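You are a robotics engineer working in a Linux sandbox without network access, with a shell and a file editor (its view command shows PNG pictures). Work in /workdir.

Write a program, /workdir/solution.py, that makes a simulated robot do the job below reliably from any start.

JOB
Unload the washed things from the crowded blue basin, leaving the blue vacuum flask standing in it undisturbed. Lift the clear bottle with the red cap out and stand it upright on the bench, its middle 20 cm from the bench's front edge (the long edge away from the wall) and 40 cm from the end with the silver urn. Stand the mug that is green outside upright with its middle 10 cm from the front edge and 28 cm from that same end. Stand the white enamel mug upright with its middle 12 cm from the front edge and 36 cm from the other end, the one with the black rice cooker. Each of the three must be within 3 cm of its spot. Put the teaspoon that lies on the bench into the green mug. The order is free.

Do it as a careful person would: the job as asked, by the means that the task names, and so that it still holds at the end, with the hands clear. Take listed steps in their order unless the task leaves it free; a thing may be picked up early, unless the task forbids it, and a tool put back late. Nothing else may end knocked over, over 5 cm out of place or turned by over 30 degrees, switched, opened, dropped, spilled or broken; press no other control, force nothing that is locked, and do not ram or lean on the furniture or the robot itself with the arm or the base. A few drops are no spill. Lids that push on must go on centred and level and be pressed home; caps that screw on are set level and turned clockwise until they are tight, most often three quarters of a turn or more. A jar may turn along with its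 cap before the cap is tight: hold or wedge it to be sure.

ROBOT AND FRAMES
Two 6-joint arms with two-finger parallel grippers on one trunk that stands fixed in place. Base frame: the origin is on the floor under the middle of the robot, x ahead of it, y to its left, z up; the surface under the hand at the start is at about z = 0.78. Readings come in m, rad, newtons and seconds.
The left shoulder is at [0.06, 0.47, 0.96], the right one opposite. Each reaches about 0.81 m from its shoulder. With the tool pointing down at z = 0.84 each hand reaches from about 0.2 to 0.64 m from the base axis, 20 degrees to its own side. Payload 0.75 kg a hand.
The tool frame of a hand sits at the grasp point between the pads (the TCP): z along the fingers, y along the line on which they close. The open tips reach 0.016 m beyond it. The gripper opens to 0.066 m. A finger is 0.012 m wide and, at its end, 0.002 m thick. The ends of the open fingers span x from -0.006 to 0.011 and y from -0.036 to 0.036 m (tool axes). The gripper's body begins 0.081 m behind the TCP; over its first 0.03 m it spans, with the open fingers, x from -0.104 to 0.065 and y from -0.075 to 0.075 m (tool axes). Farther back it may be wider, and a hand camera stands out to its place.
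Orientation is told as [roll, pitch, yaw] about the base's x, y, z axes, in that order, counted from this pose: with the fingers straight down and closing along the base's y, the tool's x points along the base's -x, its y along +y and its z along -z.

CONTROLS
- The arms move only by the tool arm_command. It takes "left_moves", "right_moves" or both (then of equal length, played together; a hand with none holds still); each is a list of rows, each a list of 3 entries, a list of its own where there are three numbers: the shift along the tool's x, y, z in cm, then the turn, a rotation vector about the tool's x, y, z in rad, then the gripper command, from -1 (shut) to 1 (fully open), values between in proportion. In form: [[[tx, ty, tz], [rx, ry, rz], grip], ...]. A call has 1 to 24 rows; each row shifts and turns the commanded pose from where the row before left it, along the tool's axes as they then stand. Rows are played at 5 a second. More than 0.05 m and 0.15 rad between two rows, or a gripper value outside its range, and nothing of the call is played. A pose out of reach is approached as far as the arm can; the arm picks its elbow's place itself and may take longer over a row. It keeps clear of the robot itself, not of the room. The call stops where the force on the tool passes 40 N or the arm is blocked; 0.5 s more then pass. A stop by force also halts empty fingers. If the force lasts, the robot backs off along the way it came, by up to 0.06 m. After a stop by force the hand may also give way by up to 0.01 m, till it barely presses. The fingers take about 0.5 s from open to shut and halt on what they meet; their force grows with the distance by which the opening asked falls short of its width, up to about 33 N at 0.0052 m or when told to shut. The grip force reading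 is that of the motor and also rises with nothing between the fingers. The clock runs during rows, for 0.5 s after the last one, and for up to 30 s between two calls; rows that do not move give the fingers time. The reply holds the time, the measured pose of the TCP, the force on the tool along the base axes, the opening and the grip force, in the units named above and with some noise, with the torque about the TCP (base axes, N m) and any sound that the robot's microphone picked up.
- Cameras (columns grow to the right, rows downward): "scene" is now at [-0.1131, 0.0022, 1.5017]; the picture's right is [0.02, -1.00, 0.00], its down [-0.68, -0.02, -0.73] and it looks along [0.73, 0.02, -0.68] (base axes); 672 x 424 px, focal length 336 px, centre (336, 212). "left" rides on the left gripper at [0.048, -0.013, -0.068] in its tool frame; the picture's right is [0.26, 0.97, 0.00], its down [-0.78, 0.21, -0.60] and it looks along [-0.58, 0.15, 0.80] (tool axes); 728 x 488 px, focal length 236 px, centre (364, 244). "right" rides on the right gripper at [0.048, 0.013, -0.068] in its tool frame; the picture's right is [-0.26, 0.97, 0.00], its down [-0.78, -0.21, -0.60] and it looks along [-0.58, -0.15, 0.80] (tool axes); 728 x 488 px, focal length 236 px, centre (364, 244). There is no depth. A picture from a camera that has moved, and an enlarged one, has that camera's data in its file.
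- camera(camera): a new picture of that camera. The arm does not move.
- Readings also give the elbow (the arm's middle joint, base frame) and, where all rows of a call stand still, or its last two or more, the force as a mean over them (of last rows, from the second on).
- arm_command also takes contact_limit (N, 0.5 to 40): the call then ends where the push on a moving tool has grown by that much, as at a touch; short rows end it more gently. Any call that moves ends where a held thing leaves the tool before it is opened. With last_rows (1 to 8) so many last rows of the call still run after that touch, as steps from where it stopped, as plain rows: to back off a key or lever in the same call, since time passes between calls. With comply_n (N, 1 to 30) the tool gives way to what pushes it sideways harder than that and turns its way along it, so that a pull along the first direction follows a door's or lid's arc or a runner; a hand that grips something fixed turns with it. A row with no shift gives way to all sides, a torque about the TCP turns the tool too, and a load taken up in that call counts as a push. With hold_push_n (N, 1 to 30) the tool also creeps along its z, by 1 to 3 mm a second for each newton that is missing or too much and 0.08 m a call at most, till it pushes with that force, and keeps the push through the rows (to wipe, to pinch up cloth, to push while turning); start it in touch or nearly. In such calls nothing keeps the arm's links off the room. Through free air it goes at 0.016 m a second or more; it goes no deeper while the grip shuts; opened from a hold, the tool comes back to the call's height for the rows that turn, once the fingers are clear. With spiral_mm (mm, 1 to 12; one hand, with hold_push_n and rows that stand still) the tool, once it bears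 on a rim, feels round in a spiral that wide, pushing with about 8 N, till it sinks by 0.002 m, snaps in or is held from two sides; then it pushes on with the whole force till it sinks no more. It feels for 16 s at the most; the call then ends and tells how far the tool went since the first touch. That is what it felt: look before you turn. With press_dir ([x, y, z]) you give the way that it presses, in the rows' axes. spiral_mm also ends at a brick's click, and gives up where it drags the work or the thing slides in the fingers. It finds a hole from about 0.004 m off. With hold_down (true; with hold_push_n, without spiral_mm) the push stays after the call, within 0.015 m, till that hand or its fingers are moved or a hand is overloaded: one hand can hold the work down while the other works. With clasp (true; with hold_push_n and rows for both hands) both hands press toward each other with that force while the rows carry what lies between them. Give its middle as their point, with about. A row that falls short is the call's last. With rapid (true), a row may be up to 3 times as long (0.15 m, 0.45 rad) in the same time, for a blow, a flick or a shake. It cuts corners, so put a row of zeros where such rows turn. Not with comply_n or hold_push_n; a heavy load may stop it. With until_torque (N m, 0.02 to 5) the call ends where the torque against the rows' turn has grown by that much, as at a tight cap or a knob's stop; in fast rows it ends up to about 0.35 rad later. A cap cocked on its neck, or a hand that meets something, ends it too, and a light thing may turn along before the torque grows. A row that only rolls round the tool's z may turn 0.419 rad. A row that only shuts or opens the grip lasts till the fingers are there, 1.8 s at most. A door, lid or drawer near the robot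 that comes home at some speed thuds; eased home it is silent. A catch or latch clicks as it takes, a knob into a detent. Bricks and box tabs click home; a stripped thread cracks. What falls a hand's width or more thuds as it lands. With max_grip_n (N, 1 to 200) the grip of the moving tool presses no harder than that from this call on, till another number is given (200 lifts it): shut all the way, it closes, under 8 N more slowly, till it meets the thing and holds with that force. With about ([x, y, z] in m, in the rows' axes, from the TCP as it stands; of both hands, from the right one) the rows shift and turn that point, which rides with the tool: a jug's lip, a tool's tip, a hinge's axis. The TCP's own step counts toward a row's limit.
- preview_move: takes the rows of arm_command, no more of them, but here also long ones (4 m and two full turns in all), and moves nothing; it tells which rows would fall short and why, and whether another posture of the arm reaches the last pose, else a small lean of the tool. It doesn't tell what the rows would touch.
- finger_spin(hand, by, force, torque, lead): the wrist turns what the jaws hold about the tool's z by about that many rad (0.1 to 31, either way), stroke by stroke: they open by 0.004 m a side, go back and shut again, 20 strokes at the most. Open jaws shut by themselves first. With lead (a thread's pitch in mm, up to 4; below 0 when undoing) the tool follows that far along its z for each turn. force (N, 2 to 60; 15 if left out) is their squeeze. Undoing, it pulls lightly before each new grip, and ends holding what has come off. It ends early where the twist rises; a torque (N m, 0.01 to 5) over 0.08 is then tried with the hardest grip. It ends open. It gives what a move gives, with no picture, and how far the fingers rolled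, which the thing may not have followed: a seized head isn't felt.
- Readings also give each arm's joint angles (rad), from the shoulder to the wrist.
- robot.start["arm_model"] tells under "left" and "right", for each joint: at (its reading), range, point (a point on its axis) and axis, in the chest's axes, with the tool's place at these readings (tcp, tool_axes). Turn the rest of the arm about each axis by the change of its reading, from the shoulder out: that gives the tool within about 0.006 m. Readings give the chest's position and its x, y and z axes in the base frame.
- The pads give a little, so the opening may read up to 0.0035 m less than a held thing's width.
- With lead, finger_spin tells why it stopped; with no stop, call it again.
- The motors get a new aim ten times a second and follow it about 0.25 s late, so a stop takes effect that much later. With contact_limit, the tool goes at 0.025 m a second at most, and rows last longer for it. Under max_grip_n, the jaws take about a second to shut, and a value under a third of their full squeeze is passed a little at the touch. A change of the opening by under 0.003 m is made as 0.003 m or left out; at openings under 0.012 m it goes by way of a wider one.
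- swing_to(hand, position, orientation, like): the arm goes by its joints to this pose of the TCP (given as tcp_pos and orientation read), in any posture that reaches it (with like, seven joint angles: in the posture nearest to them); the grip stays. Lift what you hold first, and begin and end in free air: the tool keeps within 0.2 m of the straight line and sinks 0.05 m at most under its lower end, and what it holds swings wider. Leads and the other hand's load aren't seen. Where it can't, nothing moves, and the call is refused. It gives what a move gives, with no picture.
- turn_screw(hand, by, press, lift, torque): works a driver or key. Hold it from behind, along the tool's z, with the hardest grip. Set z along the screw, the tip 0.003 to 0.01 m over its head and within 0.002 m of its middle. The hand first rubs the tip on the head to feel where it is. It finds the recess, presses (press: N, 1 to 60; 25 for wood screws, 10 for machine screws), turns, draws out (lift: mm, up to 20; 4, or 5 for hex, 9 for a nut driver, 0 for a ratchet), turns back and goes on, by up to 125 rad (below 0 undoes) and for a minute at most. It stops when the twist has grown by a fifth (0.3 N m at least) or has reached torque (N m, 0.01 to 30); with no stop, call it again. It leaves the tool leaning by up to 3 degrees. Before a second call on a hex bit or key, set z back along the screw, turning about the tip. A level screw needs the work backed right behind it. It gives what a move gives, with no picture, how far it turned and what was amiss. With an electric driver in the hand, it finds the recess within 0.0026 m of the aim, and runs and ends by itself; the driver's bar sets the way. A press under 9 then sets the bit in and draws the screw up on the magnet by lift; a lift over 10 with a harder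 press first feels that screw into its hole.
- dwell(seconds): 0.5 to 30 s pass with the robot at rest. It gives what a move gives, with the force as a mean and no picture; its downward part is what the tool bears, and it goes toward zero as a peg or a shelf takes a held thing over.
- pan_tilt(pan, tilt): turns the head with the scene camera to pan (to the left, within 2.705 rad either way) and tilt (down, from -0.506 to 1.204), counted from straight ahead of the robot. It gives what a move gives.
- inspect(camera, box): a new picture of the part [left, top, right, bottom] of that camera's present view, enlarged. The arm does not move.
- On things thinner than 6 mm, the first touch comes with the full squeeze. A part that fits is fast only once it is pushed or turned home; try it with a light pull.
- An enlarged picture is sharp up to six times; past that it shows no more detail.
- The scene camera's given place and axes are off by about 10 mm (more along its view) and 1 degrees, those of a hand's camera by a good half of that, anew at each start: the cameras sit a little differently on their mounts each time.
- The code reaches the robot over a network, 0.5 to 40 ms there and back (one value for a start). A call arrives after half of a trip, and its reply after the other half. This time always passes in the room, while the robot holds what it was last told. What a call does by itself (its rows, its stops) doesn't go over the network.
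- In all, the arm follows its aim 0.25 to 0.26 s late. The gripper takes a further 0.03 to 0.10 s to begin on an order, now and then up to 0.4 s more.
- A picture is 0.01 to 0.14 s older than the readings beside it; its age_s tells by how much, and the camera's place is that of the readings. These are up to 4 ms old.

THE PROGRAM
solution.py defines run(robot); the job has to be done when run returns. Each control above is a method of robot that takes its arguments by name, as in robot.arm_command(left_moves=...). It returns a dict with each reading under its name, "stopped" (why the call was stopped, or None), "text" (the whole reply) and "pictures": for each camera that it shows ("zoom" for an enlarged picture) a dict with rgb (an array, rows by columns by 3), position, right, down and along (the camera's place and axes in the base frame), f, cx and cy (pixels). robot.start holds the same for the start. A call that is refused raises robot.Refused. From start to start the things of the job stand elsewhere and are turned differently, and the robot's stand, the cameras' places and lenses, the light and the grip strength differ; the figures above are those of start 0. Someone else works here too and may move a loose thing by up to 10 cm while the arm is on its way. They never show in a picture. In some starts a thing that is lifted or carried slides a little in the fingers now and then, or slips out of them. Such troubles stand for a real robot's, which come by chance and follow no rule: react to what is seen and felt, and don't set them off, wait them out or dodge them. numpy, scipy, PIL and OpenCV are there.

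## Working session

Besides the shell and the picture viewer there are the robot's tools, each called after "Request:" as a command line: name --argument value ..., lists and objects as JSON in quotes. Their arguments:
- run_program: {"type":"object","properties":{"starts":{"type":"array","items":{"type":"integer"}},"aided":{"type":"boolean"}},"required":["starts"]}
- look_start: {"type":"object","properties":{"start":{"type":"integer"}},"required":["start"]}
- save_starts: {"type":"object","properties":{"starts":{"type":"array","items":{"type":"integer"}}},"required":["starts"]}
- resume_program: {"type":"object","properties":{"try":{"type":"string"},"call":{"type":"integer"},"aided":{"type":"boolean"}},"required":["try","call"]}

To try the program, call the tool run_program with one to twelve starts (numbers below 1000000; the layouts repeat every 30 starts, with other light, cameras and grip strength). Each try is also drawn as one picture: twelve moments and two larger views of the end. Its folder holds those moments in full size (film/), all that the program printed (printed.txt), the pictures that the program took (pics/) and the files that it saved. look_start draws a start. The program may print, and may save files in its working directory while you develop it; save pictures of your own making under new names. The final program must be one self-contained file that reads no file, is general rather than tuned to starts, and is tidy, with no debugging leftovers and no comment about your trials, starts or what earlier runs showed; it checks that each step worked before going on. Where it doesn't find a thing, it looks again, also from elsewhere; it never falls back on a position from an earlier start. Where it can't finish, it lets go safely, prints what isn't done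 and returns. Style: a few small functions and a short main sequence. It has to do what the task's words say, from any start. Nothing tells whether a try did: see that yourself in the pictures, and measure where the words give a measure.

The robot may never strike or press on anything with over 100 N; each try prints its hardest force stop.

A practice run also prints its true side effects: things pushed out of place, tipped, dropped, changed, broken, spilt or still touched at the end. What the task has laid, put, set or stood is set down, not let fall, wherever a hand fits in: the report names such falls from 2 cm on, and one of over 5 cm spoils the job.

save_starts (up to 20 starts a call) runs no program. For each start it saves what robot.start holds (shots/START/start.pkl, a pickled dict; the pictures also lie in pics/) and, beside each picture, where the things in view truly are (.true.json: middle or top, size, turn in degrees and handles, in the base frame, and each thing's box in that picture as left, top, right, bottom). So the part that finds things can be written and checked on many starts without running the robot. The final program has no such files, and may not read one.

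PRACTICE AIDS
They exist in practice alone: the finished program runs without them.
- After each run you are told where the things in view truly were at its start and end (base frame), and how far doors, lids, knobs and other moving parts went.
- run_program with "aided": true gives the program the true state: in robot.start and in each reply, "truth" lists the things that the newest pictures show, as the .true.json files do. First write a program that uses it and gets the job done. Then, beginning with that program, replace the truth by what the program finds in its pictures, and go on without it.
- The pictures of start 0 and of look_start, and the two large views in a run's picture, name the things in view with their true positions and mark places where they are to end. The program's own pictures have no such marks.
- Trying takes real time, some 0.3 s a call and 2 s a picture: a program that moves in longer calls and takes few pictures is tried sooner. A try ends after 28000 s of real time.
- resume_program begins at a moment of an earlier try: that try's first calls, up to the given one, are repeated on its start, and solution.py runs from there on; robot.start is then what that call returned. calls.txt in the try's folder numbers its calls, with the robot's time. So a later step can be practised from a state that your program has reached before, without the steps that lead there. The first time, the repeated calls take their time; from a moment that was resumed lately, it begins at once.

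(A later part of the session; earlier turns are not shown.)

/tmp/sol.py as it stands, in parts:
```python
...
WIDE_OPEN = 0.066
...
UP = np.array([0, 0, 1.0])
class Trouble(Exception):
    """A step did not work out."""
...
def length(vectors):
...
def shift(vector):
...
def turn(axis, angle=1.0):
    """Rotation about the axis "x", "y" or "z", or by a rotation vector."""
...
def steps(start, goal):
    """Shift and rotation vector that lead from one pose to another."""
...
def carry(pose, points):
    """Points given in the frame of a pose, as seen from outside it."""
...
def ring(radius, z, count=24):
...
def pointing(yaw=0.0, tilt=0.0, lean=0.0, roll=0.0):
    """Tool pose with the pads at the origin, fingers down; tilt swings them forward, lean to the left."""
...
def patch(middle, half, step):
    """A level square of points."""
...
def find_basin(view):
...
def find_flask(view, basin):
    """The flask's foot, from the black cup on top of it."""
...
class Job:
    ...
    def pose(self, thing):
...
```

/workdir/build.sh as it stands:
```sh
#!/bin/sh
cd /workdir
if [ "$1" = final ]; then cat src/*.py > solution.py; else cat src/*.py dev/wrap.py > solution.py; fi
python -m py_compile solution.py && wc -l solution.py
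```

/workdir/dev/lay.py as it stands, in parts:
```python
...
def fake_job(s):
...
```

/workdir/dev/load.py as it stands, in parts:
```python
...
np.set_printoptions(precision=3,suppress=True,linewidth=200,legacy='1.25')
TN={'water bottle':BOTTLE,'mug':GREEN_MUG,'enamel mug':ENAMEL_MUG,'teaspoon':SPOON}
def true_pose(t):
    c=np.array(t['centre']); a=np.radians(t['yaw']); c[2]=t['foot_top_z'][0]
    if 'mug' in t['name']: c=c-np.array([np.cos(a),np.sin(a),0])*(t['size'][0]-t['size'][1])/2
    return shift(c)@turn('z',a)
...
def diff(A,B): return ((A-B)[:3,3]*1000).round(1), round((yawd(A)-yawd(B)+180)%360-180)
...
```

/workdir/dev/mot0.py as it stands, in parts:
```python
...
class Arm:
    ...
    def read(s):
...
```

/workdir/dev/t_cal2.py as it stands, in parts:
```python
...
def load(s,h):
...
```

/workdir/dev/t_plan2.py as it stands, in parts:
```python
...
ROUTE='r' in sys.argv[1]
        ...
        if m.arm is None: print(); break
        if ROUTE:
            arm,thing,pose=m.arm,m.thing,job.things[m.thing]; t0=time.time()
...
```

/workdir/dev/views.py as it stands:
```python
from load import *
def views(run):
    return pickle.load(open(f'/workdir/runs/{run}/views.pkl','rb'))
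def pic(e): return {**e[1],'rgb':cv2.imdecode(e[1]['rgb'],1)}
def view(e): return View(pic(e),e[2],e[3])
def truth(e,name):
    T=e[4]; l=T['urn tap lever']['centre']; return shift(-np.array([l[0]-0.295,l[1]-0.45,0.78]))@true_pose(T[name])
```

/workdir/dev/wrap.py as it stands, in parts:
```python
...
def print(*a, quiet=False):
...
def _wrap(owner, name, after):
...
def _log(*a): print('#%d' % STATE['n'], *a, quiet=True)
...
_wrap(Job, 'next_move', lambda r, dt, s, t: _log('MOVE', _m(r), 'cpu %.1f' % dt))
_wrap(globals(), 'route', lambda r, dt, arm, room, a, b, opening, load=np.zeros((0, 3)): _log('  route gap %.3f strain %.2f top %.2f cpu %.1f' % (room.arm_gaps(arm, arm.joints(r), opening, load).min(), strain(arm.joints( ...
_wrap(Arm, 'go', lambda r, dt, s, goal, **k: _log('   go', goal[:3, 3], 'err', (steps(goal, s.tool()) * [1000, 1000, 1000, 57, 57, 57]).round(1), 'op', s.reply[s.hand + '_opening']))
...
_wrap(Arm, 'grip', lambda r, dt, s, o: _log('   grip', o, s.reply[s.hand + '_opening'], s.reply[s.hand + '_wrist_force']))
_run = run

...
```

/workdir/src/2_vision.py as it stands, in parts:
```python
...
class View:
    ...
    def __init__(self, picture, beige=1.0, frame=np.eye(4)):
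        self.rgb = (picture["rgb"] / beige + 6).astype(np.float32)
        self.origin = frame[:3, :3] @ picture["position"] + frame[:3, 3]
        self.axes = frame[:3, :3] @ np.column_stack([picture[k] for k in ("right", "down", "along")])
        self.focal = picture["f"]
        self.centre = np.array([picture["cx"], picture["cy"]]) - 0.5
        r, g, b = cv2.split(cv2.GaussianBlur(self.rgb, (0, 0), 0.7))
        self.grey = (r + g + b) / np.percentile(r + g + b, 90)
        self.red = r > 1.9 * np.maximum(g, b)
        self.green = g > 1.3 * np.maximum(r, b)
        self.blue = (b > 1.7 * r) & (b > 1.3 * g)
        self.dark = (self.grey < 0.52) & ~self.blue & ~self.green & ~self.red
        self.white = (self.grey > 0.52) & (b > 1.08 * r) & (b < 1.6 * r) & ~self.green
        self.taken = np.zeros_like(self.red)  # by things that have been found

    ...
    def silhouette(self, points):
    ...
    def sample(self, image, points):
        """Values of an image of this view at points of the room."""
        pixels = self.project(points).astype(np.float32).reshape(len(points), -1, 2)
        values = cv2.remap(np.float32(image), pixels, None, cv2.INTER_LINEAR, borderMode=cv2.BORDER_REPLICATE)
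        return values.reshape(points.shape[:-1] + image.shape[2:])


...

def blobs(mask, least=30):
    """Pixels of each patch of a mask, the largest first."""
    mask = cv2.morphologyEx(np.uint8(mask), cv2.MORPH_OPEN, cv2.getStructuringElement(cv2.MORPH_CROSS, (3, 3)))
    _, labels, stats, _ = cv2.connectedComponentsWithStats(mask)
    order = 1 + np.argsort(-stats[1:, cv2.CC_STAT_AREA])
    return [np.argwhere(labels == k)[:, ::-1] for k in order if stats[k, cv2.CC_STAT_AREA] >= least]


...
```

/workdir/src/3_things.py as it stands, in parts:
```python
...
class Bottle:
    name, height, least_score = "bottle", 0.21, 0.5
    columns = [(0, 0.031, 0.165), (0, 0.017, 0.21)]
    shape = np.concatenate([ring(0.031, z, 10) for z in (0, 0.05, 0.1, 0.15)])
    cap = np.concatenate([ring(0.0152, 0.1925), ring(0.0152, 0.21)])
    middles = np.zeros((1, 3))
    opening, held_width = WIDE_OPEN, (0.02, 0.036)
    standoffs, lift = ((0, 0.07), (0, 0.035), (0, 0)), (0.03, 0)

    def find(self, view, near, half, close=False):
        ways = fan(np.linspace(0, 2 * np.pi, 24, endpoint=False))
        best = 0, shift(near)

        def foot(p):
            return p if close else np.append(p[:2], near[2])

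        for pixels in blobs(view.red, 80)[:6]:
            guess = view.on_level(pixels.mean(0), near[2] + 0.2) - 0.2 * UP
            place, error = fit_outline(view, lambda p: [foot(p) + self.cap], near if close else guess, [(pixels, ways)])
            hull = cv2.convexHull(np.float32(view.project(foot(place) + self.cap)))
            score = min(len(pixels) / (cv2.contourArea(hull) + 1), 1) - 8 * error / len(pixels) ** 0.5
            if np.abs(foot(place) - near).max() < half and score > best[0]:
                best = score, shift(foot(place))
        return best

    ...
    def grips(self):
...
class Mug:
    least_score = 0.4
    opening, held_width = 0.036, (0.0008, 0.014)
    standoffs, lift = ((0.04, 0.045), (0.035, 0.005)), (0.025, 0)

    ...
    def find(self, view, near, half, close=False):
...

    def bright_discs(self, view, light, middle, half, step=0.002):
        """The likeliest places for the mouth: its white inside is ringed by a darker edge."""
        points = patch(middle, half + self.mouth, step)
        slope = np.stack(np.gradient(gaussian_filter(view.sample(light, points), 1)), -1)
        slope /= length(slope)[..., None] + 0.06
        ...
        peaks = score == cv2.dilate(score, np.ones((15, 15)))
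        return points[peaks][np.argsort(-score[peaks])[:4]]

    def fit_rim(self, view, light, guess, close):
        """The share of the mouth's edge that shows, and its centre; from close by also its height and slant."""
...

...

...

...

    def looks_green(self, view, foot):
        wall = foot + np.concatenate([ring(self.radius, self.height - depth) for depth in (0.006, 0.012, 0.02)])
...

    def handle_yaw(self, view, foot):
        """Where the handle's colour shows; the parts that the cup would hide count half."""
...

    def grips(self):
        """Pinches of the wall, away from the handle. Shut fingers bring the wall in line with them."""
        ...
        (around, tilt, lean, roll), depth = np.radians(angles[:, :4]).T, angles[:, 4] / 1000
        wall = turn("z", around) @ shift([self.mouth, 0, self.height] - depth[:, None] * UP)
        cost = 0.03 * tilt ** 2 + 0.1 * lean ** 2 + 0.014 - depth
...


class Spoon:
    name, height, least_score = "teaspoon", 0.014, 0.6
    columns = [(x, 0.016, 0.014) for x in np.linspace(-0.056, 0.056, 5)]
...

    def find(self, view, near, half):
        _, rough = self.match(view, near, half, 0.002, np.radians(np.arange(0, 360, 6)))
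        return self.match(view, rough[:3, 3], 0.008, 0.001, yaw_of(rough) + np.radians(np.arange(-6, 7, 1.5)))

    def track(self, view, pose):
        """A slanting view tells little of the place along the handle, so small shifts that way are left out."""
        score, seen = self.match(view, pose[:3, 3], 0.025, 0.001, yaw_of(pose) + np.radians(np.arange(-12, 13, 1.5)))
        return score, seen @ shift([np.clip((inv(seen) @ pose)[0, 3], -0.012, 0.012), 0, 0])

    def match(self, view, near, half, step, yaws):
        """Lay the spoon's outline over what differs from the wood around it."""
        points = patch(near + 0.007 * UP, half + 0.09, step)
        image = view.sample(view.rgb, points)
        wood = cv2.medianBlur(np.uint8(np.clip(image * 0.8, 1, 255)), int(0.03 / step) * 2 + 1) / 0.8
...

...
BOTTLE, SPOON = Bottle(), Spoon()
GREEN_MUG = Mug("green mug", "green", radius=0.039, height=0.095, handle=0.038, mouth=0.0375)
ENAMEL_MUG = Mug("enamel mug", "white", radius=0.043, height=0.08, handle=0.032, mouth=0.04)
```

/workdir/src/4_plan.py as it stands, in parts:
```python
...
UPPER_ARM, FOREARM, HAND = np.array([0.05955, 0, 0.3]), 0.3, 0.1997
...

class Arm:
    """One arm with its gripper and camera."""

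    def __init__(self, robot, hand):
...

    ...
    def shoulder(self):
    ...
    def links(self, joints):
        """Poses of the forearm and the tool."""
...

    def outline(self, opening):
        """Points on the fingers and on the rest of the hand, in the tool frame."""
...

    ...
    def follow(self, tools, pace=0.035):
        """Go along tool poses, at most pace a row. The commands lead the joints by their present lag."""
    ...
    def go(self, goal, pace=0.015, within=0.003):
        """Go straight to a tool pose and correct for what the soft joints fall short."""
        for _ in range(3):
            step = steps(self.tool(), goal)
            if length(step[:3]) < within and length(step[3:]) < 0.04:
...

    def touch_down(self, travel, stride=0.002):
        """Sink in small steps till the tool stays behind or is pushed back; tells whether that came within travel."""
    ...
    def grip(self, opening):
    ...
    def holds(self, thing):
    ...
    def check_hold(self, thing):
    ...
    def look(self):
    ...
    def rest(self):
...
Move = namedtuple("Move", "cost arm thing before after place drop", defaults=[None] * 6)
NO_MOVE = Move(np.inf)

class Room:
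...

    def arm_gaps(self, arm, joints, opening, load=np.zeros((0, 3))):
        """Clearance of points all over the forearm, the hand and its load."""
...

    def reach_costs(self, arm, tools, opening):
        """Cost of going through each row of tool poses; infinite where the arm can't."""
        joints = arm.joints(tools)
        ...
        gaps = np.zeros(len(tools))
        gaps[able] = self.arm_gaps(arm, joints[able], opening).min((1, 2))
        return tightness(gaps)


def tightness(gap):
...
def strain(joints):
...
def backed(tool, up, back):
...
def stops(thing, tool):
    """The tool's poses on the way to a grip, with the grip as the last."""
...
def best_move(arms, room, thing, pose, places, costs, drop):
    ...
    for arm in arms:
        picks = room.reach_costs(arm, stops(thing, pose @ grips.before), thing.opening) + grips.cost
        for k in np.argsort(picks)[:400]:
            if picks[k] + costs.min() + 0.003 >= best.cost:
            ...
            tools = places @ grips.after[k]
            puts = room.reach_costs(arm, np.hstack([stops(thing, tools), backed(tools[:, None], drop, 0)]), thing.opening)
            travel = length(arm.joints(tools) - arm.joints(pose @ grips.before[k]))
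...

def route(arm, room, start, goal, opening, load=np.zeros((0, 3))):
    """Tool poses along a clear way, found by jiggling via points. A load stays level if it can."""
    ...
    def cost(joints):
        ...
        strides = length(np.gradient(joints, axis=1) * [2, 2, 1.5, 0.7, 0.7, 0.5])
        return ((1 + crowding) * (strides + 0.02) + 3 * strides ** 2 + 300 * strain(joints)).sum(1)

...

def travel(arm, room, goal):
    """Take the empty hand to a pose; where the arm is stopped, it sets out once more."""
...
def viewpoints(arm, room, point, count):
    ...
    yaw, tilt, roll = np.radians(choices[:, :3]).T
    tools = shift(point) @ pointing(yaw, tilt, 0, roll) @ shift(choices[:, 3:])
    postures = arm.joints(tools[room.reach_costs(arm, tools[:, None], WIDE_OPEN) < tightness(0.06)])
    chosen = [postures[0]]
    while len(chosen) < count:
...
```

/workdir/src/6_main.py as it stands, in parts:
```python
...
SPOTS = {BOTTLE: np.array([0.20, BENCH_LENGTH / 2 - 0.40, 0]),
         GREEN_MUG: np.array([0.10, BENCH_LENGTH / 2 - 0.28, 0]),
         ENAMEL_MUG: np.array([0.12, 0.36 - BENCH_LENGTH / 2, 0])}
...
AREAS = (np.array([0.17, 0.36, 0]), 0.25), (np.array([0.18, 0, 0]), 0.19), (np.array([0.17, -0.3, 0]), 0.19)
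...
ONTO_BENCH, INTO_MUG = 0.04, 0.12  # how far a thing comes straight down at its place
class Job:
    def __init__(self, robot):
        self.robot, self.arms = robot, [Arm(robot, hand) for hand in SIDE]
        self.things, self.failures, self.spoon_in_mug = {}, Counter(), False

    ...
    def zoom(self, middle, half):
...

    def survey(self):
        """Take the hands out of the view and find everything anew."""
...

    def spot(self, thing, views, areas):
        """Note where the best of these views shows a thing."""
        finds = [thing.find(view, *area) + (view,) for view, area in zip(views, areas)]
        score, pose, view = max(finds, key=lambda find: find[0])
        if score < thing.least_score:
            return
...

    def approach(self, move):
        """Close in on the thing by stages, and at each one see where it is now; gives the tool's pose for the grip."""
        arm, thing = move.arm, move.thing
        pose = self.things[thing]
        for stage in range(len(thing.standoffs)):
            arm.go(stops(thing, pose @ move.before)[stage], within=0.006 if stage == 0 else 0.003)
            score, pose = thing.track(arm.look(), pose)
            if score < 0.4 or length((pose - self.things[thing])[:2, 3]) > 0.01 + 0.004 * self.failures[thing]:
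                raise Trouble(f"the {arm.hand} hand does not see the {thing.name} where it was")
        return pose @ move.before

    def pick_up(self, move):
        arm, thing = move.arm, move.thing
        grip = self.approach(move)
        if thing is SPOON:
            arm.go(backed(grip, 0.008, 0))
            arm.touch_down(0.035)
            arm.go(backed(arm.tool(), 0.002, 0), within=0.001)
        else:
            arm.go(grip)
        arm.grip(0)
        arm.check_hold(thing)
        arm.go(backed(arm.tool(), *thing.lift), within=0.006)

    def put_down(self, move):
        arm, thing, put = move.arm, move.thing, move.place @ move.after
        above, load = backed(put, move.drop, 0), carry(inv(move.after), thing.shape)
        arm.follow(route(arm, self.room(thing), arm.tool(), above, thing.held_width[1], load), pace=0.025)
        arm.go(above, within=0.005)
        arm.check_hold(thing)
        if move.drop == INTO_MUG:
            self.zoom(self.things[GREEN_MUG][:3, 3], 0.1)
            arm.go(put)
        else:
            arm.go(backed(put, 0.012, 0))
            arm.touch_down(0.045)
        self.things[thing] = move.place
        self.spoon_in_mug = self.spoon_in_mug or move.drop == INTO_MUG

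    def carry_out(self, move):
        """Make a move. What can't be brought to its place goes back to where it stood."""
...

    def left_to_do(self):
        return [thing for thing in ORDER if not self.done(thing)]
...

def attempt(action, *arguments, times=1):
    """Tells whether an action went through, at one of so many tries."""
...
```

View /tmp/m.png

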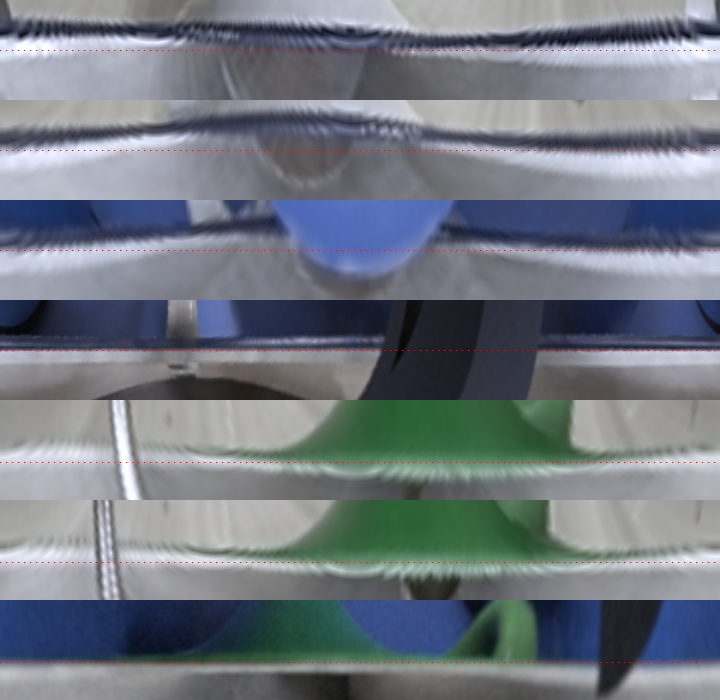

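```bash
cd /workdir && python - <<'EOF'
p='/workdir/src/3_things.py'; s=open(p).read()
a=s.index("    def find(self, view, near, half, close=False):\n        light"); b=s.index("    def bright_discs")
s=s[:a]+'''    def find(self, view, near, half):
        guesses = [rim for rim in self.bright_discs(view, near + self.height * UP, half) if self.colours_fit(view, rim)]
        score, rim = best_of(self.fit_rim(view, guess, close=False) for guess in guesses[:5])
        foot = rim - self.height * UP
        return score, shift(foot) @ turn("z", self.handle_yaw(view, foot))

    def track(self, view, pose):
        guess = pose[:3, 3] + self.height * UP
        score, rim = best_of(self.fit_rim(view, disc, close=True) for rise in (-0.007, 0, 0.007)
                             for disc in self.bright_discs(view, guess + rise * UP, 0.03)[:3])
        return score, shift(rim - guess) @ pose

'''+s[b:]
s=s.replace("def bright_discs(self, view, light, middle","def bright_discs(self, view, middle").replace("def fit_rim(self, view, light, guess","def fit_rim(self, view, guess").replace("view.sample(light,","view.sample(view.light,")
s=s.replace("[np.argsort(-score[peaks])[:4]]","[np.argsort(-score[peaks])]")
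a=s.index("    def looks_green"); b=s.index("    def handle_yaw")
s=s[:a]+'''    def colours_fit(self, view, rim):
        """Whether there is a plain inside under this rim, and a green wall just if there should be."""
        wall = np.concatenate([ring(self.radius, -depth) for depth in (0.006, 0.012, 0.02)])
        green = view.sample(view.green, rim + wall[wall[:, :2] @ (view.origin - rim)[:2] > 0]).mean() > 0.08
        inside = rim + ring(0.7 * self.radius, 0)
        return green == (self.colour == "green") and (view.sample(view.green, inside) + view.sample(view.blue, inside)).mean() < 0.3

'''+s[b:]
s=s.replace("shift([self.mouth, 0, self.height]","shift([self.radius - 0.002, 0, self.height]").replace("mouth=0.0375","mouth=0.0386").replace("mouth=0.04)","mouth=0.0413)")
open(p,'w').write(s)
p='/workdir/src/2_vision.py'; s=open(p).read()
s=s.replace('''        self.red = r >''','''        self.light = np.log(self.rgb[..., 0])  # in red light, white stands out from blue and green
        self.red = r >''')
s=s.replace('''def blobs(''','''def best_of(finds):
    return max(finds, key=lambda find: find[0], default=(0, np.zeros(3)))


def blobs(''')
s=s.replace("values = cv2.remap(np.float32(image), pixels,","values = cv2.remap(np.float32(image), pixels,")
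open(p,'w').write(s)
EOF
cd dev && cat > t_det.py <<'EOF'
from views import *
import collections
which=sys.argv[1]; R=collections.defaultdict(list); NM={t.name:(k,t) for k,t in TN.items()}
for run in sys.argv[2:]:
    run=run.rstrip('/').split('/')[-1]; V=views(run); F=pickle.load(open(f'/workdir/runs/{run}/finds.pkl','rb')); seen=set()
    for kind,i,name,near,half in F:
        k,t=NM[name]
        if which not in name or kind=='close' or k not in V[i][4]: continue
        T=truth(V[i],k); key=(kind,name,tuple(np.ravel(near).round(3)),tuple(tuple(np.round(V[i][4][n]['centre'],2)) for n in TN if n in V[i][4]))
        if key in seen and kind=='find': continue
        seen.add(key); v=view(V[i]); t0=time.time()
        if t is SPOON and kind=='find':
            for n in ('mug','enamel mug','water bottle'): v.taken|=v.silhouette(carry(truth(V[i],n),TN[n].shape))
        sc,P=t.find(v,near,half) if kind=='find' else t.track(v,near)
        c=near if kind=='find' else near[:3,3]; there=np.abs(T[:2,3]-c[:2]).max()<(half-.01 if half else .02) and V[i][4][k]['tilt']<30
        d,y=diff(P,T); ok=length(d[:2])<12 and (t is not SPOON or abs(y)<20)
        R[name,kind,'hit' if ok and there else 'edge' if ok else 'MISS' if there else 'false'].append((round(sc,2),run[2:3]+'s'+run[9:],i,d,y,time.time()-t0))
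for k,L in sorted(R.items()):
    L.sort(key=lambda x:x[0]*(1 if k[2]=='hit' else -1)); D=np.array([x[3] for x in L]); Y=np.abs([x[4] for x in L])
    print(*k,len(L),'med',np.median([x[0] for x in L]).round(2),[x[:3] for x in L[:4]],*(('d',D.mean(0).round(1),D.std(0).round(1),'yaw',Y.max(),L[Y.argmax()][1:3],'t %.2f'%np.mean([x[5] for x in L])) if k[2]=='hit' else ()))
EOF
python t_det.py mug ../runs/011_*
```

```text
enamel mug find edge 6 med 0.9 [(0.99, '1s0', 6), (0.99, '1s0', 38), (0.99, '1s0', 43), (0.81, '1s3', 37)]
enamel mug find false 46 med 0.28 [(0.36, '1s3', 47), (0.35, '1s5', 35), (0.35, '1s5', 41), (0.33, '1s3', 55)]
enamel mug find hit 26 med 0.83 [(0.76, '1s3', 36), (0.76, '1s3', 42), (0.78, '1s3', 5), (0.78, '1s9', 47)] d [ 2.7  1.9 -2.6] [1.8 1.5 1.9] yaw 8 ('1s5', 58) t 0.09
enamel mug track hit 8 med 0.82 [(0.72, '1s9', 50), (0.76, '1s0', 45), (0.79, '1s9', 49), (0.81, '1s3', 59)] d [-0.9  3.8  1.8] [1.4 2.  2.6] yaw 5 ('1s3', 59) t 0.14
green mug find edge 5 med 1.0 [(1.0, '1s3', 47), (1.0, '1s5', 41), (1.0, '1s5', 46), (1.0, '1s9', 41)]
green mug find false 47 med 0.0 [(0.33, '1s9', 4), (0.25, '1s5', 35), (0.24, '1s5', 4), (0, '1s0', 4)]
green mug find hit 26 med 0.95 [(0.61, '1s9', 5), (0.62, '1s5', 5), (0.62, '1s5', 36), (0.62, '1s9', 36)] d [ 4.   0.7 -2. ] [2.6 1.2 2. ] yaw 4 ('1s3', 66) t 0.07
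green mug track edge 1 med 0.68 [(0.68, '1s5', 45)]
green mug track hit 9 med 0.86 [(0.83, '1s0', 40), (0.83, '1s5', 50), (0.86, '1s3', 54), (0.86, '1s5', 44)] d [-0.6  0.4  1.9] [0.8 2.  0.9] yaw 2 ('1s0', 40) t 0.15
```

```bash
cd /workdir && python - <<'EOF'
p='/workdir/src/3_things.py'; s=open(p).read()
s=s.replace("least_score = 0.4","least_score = 0.48")
s=s.replace('''    def match(self''','''    def stands_in(self, view, mug):
        """How much of the handle shows, as a thin streak, where it would lean on the mug's rim."""
        around = cv2.medianBlur(np.uint8(np.clip(view.rgb[..., 0], 1, 255)), 15)
        streaks = cv2.dilate(np.uint8(np.abs(view.light - np.log(np.float32(around))) > 0.22), np.ones((2, 2)))
        streaks[cv2.dilate(np.uint8(view.green), np.ones((5, 5))) > 0] = 0
        ways = mug @ turn("z", np.radians(np.arange(0, 360, 2))) @ shift([0.033, 0, GREEN_MUG.height])
        handles = carry((ways[:, None] @ turn("y", np.radians([14, 19, 24, 29]))).reshape(-1, 4, 4), np.linspace(-0.02 * UP, 0.036 * UP, 25))
        return view.sample(streaks, handles).mean(1).max()

    def match(self''')
open(p,'w').write(s)
EOF
cd dev && cat > t_in.py <<'EOF'
from views import *
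for run in sys.argv[1:]:
    run=run.rstrip('/').split('/')[-1]; out=[]; seen=set()
    for i,e in enumerate(views(run)):
        T=e[4]
        if e[1]['f']<500 or 'mug' not in T or 'teaspoon' not in T: continue
        g=truth(e,'mug'); key=(tuple(T['mug']['centre']),tuple(T['teaspoon']['centre']))
        if g[1,3]<.25 or key in seen or T['teaspoon']['foot_top_z'][0]>.8: continue
        v=view(e); sc,P=GREEN_MUG.find(v,g[:3,3],.05)
        if sc<.5: continue
        seen.add(key); out.append(('IN' if T['teaspoon']['tilt']>50 else '')+'%.2f'%SPOON.stands_in(v,P))
    print(run,*out)
EOF
python t_in.py ../runs/00[89]_* ../runs/011_*; python t_det.py spoon ../runs/011_*;  python t_det.py bottle ../runs/011_*
```

```text
008_start0 0.31 0.31 0.31 0.31 0.31 0.31
008_start14 0.31 0.28 0.31 0.30 0.30 IN0.92
009_start0 0.29 IN1.00
009_start3 0.29
009_start5 0.25 0.25
009_start7 0.27 0.49 IN0.99 IN1.00 IN1.00
011_start0 0.33 IN1.00
011_start3 0.25 IN1.00
011_start5 0.28 0.29 IN1.00
011_start9 0.22 IN1.00
teaspoon find edge 1 med 0.85 [(0.85, '1s3', 5)]
teaspoon find false 55 med 0.46 [(0.53, '1s5', 69), (0.52, '1s3', 37), (0.52, '1s3', 62), (0.52, '1s5', 6)]
teaspoon find hit 22 med 0.95 [(0.86, '1s0', 4), (0.86, '1s0', 41), (0.86, '1s0', 46), (0.86, '1s3', 4)] d [-1.4 -1.4  0.2] [1.9 1.3 0.8] yaw 4 ('1s0', 4) t 0.37
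teaspoon track false 5 med 0.15 [(0.26, '1s5', 74), (0.24, '1s5', 70), (0.15, '1s3', 69), (0.15, '1s3', 73)]
teaspoon track hit 16 med 0.64 [(0.49, '1s3', 64), (0.51, '1s9', 55), (0.52, '1s5', 60), (0.56, '1s5', 65)] d [-1.7  0.7  0.5] [3.3 2.6 1.3] yaw 4 ('1s0', 49) t 0.10
bottle find edge 2 med 0.88 [(0.88, '1s9', 4), (0.88, '1s9', 35)]
bottle find false 54 med 0.0 [(0.61, '1s3', 56), (0.61, '1s3', 61), (0.61, '1s3', 67), (0.57, '1s3', 47)]
bottle find hit 22 med 0.82 [(0.75, '1s9', 41), (0.76, '1s0', 36), (0.76, '1s0', 41), (0.76, '1s0', 46)] d [ 1.5  2.2 -1.5] [2.  1.7 1.9] yaw 180 ('1s0', 36) t 0.01
bottle track false 4 med 0.0 [(0, '1s3', 90), (0, '1s3', 94), (0, '1s3', 98), (0, '1s3', 111)]
bottle track hit 15 med 0.88 [(0.61, '1s3', 39), (0.8, '1s3', 45), (0.82, '1s3', 38), (0.83, '1s9', 39)] d [0.1 1.3 0.3] [1.4 2.2 0.5] yaw 180 ('1s3', 39) t 0.01
```

```bash
cd /workdir && python - <<'EOF'
p='/workdir/src/4_plan.py'; s=open(p).read()
s=s.replace('''    def outline(self''','''    def burden(self, joints, mass):
        """Cost of the moment on the shoulder, which can't lift much more than SHOULDER_MOMENT."""
        forearm, tool = self.links(joints)
        masses = (0.87, forearm), (0.74, tool @ shift(-HAND * UP)), (0.43 + mass, tool)
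        moment = sum(part * length((pose - self.shoulder())[..., :2, 3]) for part, pose in masses)
        return 0.03 * np.exp((moment - SHOULDER_MOMENT) / 0.04)

    def outline(self''')
s=s.replace('''

class Arm:''','''SHOULDER_MOMENT = 1.08  # kg m


class Arm:''',1).replace("its aim\nSHOULDER","its aim\nSHOULDER")
s=s.replace('''        for _ in range(3):
            step = steps(self.tool(), goal)''','''        if strain(self.joints(goal)) > 0.15:
            raise Trouble(f"the {self.hand} arm can't reach that far")
        for _ in range(3):
            step = steps(self.tool(), goal)''')
s=s.replace('''        for k in np.argsort(picks)[:400]:''','''        picks += arm.burden(arm.joints(pose @ grips.before), thing.mass)
        for k in np.argsort(picks)[:400]:''')
s=s.replace("def route(arm, room, start, goal, opening, load=np.zeros((0, 3))):","def route(arm, room, start, goal, opening, load=NO_LOAD, mass=0.0):")
s=s.replace("opening, load=np.zeros((0, 3))):","opening, load=NO_LOAD):").replace("NO_MOVE = Move(np.inf)","NO_MOVE, NO_LOAD = Move(np.inf), np.zeros((0, 3))")
s=s.replace('''        return ((1 + crowding) * (strides + 0.02) + 3 * strides ** 2 + 300 * strain(joints)).sum(1)''','''        effort = 3 * strides ** 2 + 300 * strain(joints) + 30 * arm.burden(joints, mass)
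        return ((1 + crowding) * (strides + 0.02) + effort).sum(1)''')
s=s.replace('''def travel(''','''def drawn_in(arm, room, opening, load, mass):
    """Where to take a load first, just off its floor, so that it is near enough to the shoulder to be lifted."""
    shifts = patch(0.008 * UP, 0.06, 0.01).reshape(-1, 3)
    joints = arm.joints(shift(np.linspace(shifts / 3, shifts, 3, axis=1)) @ arm.tool())
    costs = tightness(room.arm_gaps(arm, joints, opening, load).min((1, 2))) + 2 * arm.burden(joints[:, -1], mass)
    return shift(shifts[np.argmin(np.minimum(costs, 1) + 0.1 * length(shifts))]) @ arm.tool()


def travel(''')
open(p,'w').write(s)

p='/workdir/src/3_things.py'; s=open(p).read()
s=s.replace('name, height, least_score = "bottle", 0.21, 0.5','name, height, mass, least_score = "bottle", 0.21, 0.5, 0.5')
s=s.replace('name, height, least_score = "teaspoon", 0.014, 0.6','name, height, mass, least_score = "teaspoon", 0.014, 0.02, 0.6')
s=s.replace("    least_score = 0.48","    mass, least_score = 0.2, 0.48")
open(p,'w').write(s)

p='/workdir/src/6_main.py'; s=open(p).read()
a=s.index("    def survey("); b=s.index("    def spot(")
s=s[:a]+'''    def park(self):
        for arm in self.arms:
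            if length(steps(arm.tool(), arm.rest())[:3]) > 0.06:
                travel(arm, self.room(), arm.rest())

    def survey(self):
        """Take the hands out of the view and find everything anew."""
        self.park()
        views = [self.zoom(*area) for area in AREAS]
        self.basin = find_basin(views[1])
        self.flask = find_flask(views[1], self.basin)
        self.things = {}
        for thing in SPOTS:
            self.spot(thing, views, AREAS)
        self.spoon_in_mug = self.spoon_put_in and GREEN_MUG in self.things and SPOON.stands_in(views[0], self.things[GREEN_MUG]) > 0.7
        if not self.spoon_in_mug:
            self.spot(SPOON, views, AREAS)
        self.search()
        self.park()

    def search(self):
        """Look for what is missing with the hand cameras, from above each area in turn."""
        for middle, half in AREAS:
            if missing := [thing for thing in self.left_to_do() if thing not in self.things]:
                arm = self.arms[int(middle[1] < 0)]
                x, y, _ = middle - arm.shoulder()[:3, 3]
                travel(arm, self.room(), shift(middle) @ pointing(np.arctan2(y, x), np.hypot(x, y) - 0.25) @ shift([0.07, 0, -0.34]))
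                view = arm.look()
                for thing in missing:
                    self.spot(thing, [view], [(middle, half)])

'''+s[b:]
s=s.replace("self.things, self.failures, self.spoon_in_mug = {}, Counter(), False","self.things, self.failures = {}, Counter()\n        self.spoon_put_in = self.spoon_in_mug = False")
s=s.replace('''        finds = [thing.find(view, *area) + (view,) for view, area in zip(views, areas)]
        score, pose, view = max(finds, key=lambda find: find[0])
''','''        score, pose, view = best_of(thing.find(view, *area) + (view,) for view, area in zip(views, areas))
''')
a=s.index("    def approach("); b=s.index("    def left_to_do(")
s=s[:a]+'''    def approach(self, move):
        """Close in on the thing by stages, and at each one see where it is now; gives the tool's pose for the grip."""
        arm, thing, pose = move.arm, move.thing, self.things[move.thing]
        hover = stops(thing, pose @ move.before)[0]
        arm.grip(thing.opening)
        travel(arm, self.room(), hover)
        for stage in range(len(thing.standoffs)):
            arm.go(stops(thing, pose @ move.before)[stage], within=0.006 if stage == 0 else 0.003)
            score, pose = thing.track(arm.look(), pose)
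            if score < 0.4 or length((pose - self.things[thing])[:2, 3]) > 0.01 + 0.004 * self.failures[thing]:
                arm.go(hover, within=0.012)
                raise Trouble(f"the {arm.hand} hand does not see the {thing.name} where it was")
        return pose @ move.before

    def pick_up(self, move, grip):
        arm, thing = move.arm, move.thing
        if thing is SPOON:
            arm.go(backed(grip, 0.008, 0))
            arm.touch_down(0.035)
            arm.go(backed(arm.tool(), 0.002, 0), within=0.001)
        else:
            arm.go(grip)
        arm.grip(0)
        arm.check_hold(thing)
        if arm.burden(arm.joints(grip), thing.mass) > 0.008:
            arm.go(drawn_in(arm, self.room(thing), *cargo(move)), pace=0.008, within=0.012)
        arm.go(backed(arm.tool(), *thing.lift), within=0.01)
        if (arm.tool() - grip)[2, 3] < 0.01:
            raise Trouble(f"the {arm.hand} arm does not get the {thing.name} up")

    def put_down(self, move):
        arm, thing, put = move.arm, move.thing, move.place @ move.after
        above = backed(put, move.drop, 0)
        arm.follow(route(arm, self.room(thing), arm.tool(), above, *cargo(move)), pace=0.025)
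        arm.go(above, within=0.005)
        arm.check_hold(thing)
        if move.drop == INTO_MUG:
            self.check_mug_unmoved()
            arm.go(put)
            self.spoon_put_in = True
        else:
            arm.go(backed(put, 0.012, 0))
            arm.touch_down(0.045)
        self.things[thing] = move.place

    def check_mug_unmoved(self):
        """The hand hides much of the green mug, but no green may show beside where it stood."""
        mug = self.things[GREEN_MUG]
        view = self.zoom(mug[:3, 3], 0.1)
        there = view.silhouette(carry(mug, GREEN_MUG.shape * [1.2, 1.2, 1]))
        if np.sum(view.green & ~there) > 0.05 * np.sum(there):
            raise Trouble("the green mug has moved")

    def carry_out(self, move):
        """Make a move and tell whether it was made. What can't be brought to its place is set back."""
        arm, thing = move.arm, move.thing
        back = move._replace(place=self.things[thing], drop=ONTO_BENCH)
        tries = 3 * [move] + 2 * [back] if attempt(self.pick_up, move, self.approach(move)) else []
        made = next((each for each in tries if arm.holds(thing) and attempt(self.put_down, each)), None)
        if made is None and arm.holds(thing):
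            attempt(arm.touch_down, 0.3)
        arm.grip(thing.opening)
        for stop in stops(thing, arm.tool())[1::-1]:
            arm.go(stop, within=0.012)
        return made is move

'''+s[b:]
s=s.replace('''def attempt(''','''def cargo(move):
    """The fingers' opening, the thing's shape in the tool frame and its mass, while it is carried."""
    return move.thing.held_width[1], carry(inv(move.after), move.thing.shape), move.thing.mass


def attempt(''')
open(p,'w').write(s)
p='/workdir/dev/wrap.py'; s=open(p).read()
s=s.replace("opening, load=np.zeros((0, 3)): _log('  route gap %.3f strain %.2f top %.2f cpu %.1f' % (","opening, load=NO_LOAD, mass=0: _log('  route M %.2f gap %.3f strain %.2f top %.2f cpu %.1f' % (1.08 + 0.04 * np.log(arm.burden(arm.joints(r), mass).max() / 0.03), ")
s=s.replace("_run = run","_wrap(Spoon, 'stands_in', lambda r, dt, *a: _log('  stands_in', r))\n_wrap(Job, 'put_down', lambda r, dt, s, m: _log('PUT', m.thing.name))\n_run = run")
open(p,'w').write(s)
p='/workdir/dev/t_plan2.py'; s=open(p).read()
s=s[:s.index("        if ROUTE:")]+'''        arm,thing,pose=m.arm,m.thing,job.things[m.thing]; M=lambda T:1.08+.04*np.log(arm.burden(arm.joints(T),thing.mass).max()/.03)
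        g=pose@m.before; print('M%.2f'%M(g),end=' ')
        if arm.burden(arm.joints(g),thing.mass)>.008:
            arm.tool=lambda:g; g2=drawn_in(arm,job.room(thing),*cargo(m)); print('DRAW',(g2-g)[:2,3],'%.2f'%M(g2),end=' '); g=g2
        if ROUTE:
            for room,a,b,c in [(job.room(),arm.rest(),stops(thing,pose@m.before)[0],(thing.opening,NO_LOAD)),(job.room(thing),backed(g,*thing.lift),shift(m.drop*UP)@m.place@m.after,cargo(m))]:
                try: r=route(arm,room,a,b,*c); q=arm.joints(r); print('|%2.0f %.1f'%(room.arm_gaps(arm,q,*c[:2]).min()*1000,length(np.diff(q,axis=0)).sum()),end=' ')
                except Trouble as e: print('| FAIL',end=' ')
            print('M%.2f'%M(r),end='')
        print()
        job.things[m.thing]=m.place
        if m.drop>0.1: job.spoon_in_mug=True; del job.things[SPOON]
'''
open(p,'w').write(s)
EOF
sed -n 1,10p src/4_plan.py; cd dev; (python t_plan2.py r 2 3 7 9 > /tmp/a.txt & python t_plan2.py r 15 16 24 > /tmp/b.txt; wait); cat /tmp/a.txt /tmp/b.txt | grep -v tea; cat > t_se.py <<'EOF'
from lay import *
for s in (0,2,9,26):
    job=fake_job(s)
    for middle,half in AREAS:
        arm=job.arms[int(middle[1]<0)]; x,y,_=middle-arm.shoulder()[:3,3]
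        T=shift(middle) @ pointing(np.arctan2(y, x), np.hypot(x, y) - 0.25) @ shift([0.07, 0, -0.34]); q=arm.joints(T)
        print(s,T[:3,3].round(2),strain(q).round(2),job.room().arm_gaps(arm,q,.066).min().round(2),end=' | ')
    print()
EOF
python t_se.py
```

```text
# ---------------------------------------------------------------- the arms

UPPER_ARM, FOREARM, HAND = np.array([0.05955, 0, 0.3]), 0.3, 0.1997
JOINT_RANGE = np.array([[-2.5, -1.7, 0.75, -2.9, 0.3, -2.9], [2.5, 1.15, 2.75, 2.9, 2.1, 2.9]])
JOINT_PLAY = np.array([0.003, 0.012, 0.007, 0.005, 0.005, 0.002])  # how far friction keeps a joint from its aim
SHOULDER_MOMENT = 1.08  # kg m


class Arm:
    """One arm with its gripper and camera."""
layout 2 [ 0.325 -0.1  ] (array([0.058, 0.24 ]), 180)
   bot l sc 24 e43/51 x -1 t55 l  0 c1 [0.2  0.25]   30 M1.06 DRAW [-0.01  0.  ] 1.04 |48 2.7 |27 2.0 M1.04
   gre l sc 68 e13/63 x 17 t38 l 14 c1 [0.1  0.38]  -90 M1.07 DRAW [-0.02  0.  ] 1.04 |32 2.2 |19 2.7 M1.04
   ena r sc 27 e14/38 x 29 t18 l  0 c0 [ 0.11 -0.29]    0 M0.94 |23 2.6 |14 2.3 M0.94
layout 3 [ 0.325 -0.05 ] (array([0.063, 0.185]), -167)
   bot l sc 32 e43/76 x -1 t55 l  0 c1 [0.2  0.25]   30 M1.08 DRAW [-0.02  0.01] 1.03 |47 2.5 |16 2.2 M1.02
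   gre l sc 88 e12/43 x 21 t44 l 14 c1 [0.09 0.37]    0 M1.08 DRAW [-0.02  0.  ] 1.05 |26 2.3 |19 3.0 M1.05
   ena r sc 38 e16/23 x 36 t 9 l  7 c1 [ 0.11 -0.29]  -15 M0.95 |25 3.4 |18 2.5 M0.95
layout 7 [ 0.275 -0.05 ] (array([0.2  , 0.184]), 180)
   bot l sc  6 e43/67 x -1 t55 l  0 c1 [0.2  0.25]   30 M0.98 |47 2.8 |27 2.2 M0.97
   gre l sc 35 e25/75 x 18 t25 l  7 c1 [0.1  0.38]  -75 M1.05 DRAW [-0.03  0.  ] 1.01 |60 2.3 |24 2.4 M1.01
   ena r sc 30 e16/24 x 35 t 6 l  0 c1 [ 0.11 -0.29]  -15 M0.89 |16 3.2 |20 2.5 M0.88
layout 9 [0.325 0.   ] (array([0.085, 0.262]), -180)
   bot l sc 16 e43/49 x -1 t55 l  0 c1 [0.2  0.26]    0 M0.90 |48 1.2 |26 2.0 M0.89
   gre l sc 20 e28/75 x 22 t25 l  7 c1 [0.1  0.38]  -75 M1.00 |53 2.0 |21 2.3 M0.99
   ena r sc 50 e 7/64 x-23 t18 l-14 c1 [ 0.11 -0.29]  -15 M1.00 |19 2.6 | 9 2.8 M1.00
layout 15 [ 0.275 -0.1  ] (array([0.071, 0.216]), -21)
   bot r sc 22 e37/24 x -1 t70 l  0 c1 [0.2  0.25]    0 M0.90 |44 2.2 |16 5.4 M1.34
   gre l sc101 e 7/57 x 16 t44 l 14 c1 [0.09 0.37]    0 M1.08 DRAW [-0.02  0.  ] 1.06 |18 2.3 |12 3.1 M1.05
   ena r sc 34 e19/37 x 37 t23 l 14 c1 [ 0.11 -0.29]  -15 M0.88 |19 3.4 |16 2.4 M0.87
layout 16 [ 0.325 -0.1  ] (array([0.024, 0.311]), -87)
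   bot l sc 35 e43/41 x -1 t55 l  0 c1 [0.2  0.25]   30 M1.06 DRAW [-0.01  0.  ] 1.04 |48 2.5 |20 2.1 M1.04
   gre l sc 71 e13/63 x 17 t38 l 14 c1 [0.1  0.38]  -90 M1.07 DRAW [-0.02  0.  ] 1.04 |32 2.2 |19 2.7 M1.04
   ena r sc 29 e13/40 x 28 t14 l -7 c0 [ 0.11 -0.29]   15 M0.97 |23 2.5 |14 2.3 M0.96
layout 24 [ 0.275 -0.1  ] (array([0.022, 0.31 ]), -77)
   bot l sc 14 e43/46 x -1 t55 l  0 c1 [0.2  0.25]   30 M1.01 |47 2.8 |27 2.1 M1.00
   gre l sc 45 e17/69 x 17 t31 l  7 c1 [0.1  0.38]  -90 M1.05 DRAW [-0.03  0.  ] 1.01 |48 2.2 |24 2.6 M1.01
   ena r sc 24 e16/29 x 35 t 6 l  0 c1 [ 0.11 -0.29]   15 M0.87 |16 3.1 |20 2.1 M0.86
0 [0.07 0.39 0.34] 0.0 0.14 | 0 [0.07 0.14 0.31] 0.0 0.12 | 0 [ 0.07 -0.35  0.34] 0.0 0.19 | 
2 [0.04 0.42 0.32] 0.0 0.14 | 2 [0.05 0.17 0.28] 0.0 0.1 | 2 [ 0.04 -0.32  0.33] 0.0 0.2 | 
9 [0.04 0.39 0.33] 0.0 0.18 | 9 [0.04 0.14 0.29] 0.0 0.09 | 9 [ 0.04 -0.35  0.33] 0.0 0.22 | 
26 [0.07 0.42 0.33] 0.0 0.13 | 26 [0.08 0.17 0.29] 0.0 0.09 | 26 [ 0.07 -0.32  0.34] 0.0 0.2 | 
```

```bash
cd /workdir && python - <<'EOF'
p='/workdir/src/4_plan.py'; s=open(p).read()
s=s.replace('''        picks += arm.burden(arm.joints(pose @ grips.before), thing.mass)
''','')
s=s.replace('''    def reach_costs(self, arm, tools, opening):''','''    def reach_costs(self, arm, tools, thing):''').replace("Cost of going through each row of tool poses; infinite","Cost of going through each row of tool poses to take or leave a thing; infinite")
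s=s.replace('''joints[able], opening).min((1, 2))
        return tightness(gaps)''','''joints[able], thing.opening).min((1, 2))
        return tightness(gaps) + 0.5 * arm.burden(joints[:, -1], thing.mass)''')
s=s.replace("pose @ grips.before), thing.opening)","pose @ grips.before), thing)").replace("drop, 0)]), thing.opening)","drop, 0)]), thing)")
s=s.replace('''    tools = shift(point) @ pointing(yaw, tilt, 0, roll) @ shift(choices[:, 3:])
    postures = arm.joints(tools[room.reach_costs(arm, tools[:, None], WIDE_OPEN) < tightness(0.06)])
''','''    postures = arm.joints(shift(point) @ pointing(yaw, tilt, 0, roll) @ shift(choices[:, 3:]))
    postures = postures[(strain(postures) == 0) & (room.arm_gaps(arm, postures, WIDE_OPEN).min(1) > 0.06)]
''')
open(p,'w').write(s)
EOF
cd dev; (python t_plan2.py r 2 3 > /tmp/a.txt & python t_plan2.py r 15 > /tmp/b.txt; wait); cat /tmp/a.txt /tmp/b.txt | grep -v tea; cd ..; ./build.sh
```

```text
layout 2 [ 0.325 -0.1  ] (array([0.058, 0.24 ]), 180)
   bot l sc 15 e43/51 x -1 t55 l  0 c1 [0.2  0.25]   30 M1.06 DRAW [-0.01  0.  ] 1.04 |48 2.7 |27 2.0 M1.04
   gre l sc 50 e20/66 x 18 t33 l 14 c1 [0.1  0.38]  -75 M1.09 DRAW [-0.03  0.01] 1.04 |47 2.4 |11 2.3 M1.03
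   ena r sc 27 e14/38 x 29 t18 l  0 c0 [ 0.11 -0.29]    0 M0.94 |23 2.6 |14 2.3 M0.94
layout 3 [ 0.325 -0.05 ] (array([0.063, 0.185]), -167)
   bot l sc 18 e43/76 x -1 t55 l  0 c1 [0.2  0.25]   30 M1.08 DRAW [-0.02  0.01] 1.03 |47 2.5 |16 2.2 M1.02
   gre l sc 69 e20/62 x 22 t38 l 14 c1 [0.09 0.37]  -15 M1.10 DRAW [-0.03  0.01] 1.05 |40 2.4 | 9 2.8 M1.04
   ena r sc 37 e16/23 x 36 t 9 l  7 c1 [ 0.11 -0.29]  -15 M0.95 |25 3.4 |18 2.5 M0.95
layout 15 [ 0.275 -0.1  ] (array([0.071, 0.216]), -21)
   bot l sc 30 e35/90 x -0 t60 l  0 c1 [0.2  0.25]   15 M1.10 DRAW [-0.02  0.01] 1.05 |48 1.6 |16 2.5 M1.04
   gre l sc 78 e13/51 x 17 t38 l 14 c1 [0.09 0.37]    0 M1.10 DRAW [-0.02  0.  ] 1.08 |32 2.4 |19 3.1 M1.07
   ena r sc 34 e19/37 x 37 t23 l 14 c1 [ 0.11 -0.29]  -15 M0.88 |19 3.4 |16 2.4 M0.87
1126 solution.py
```

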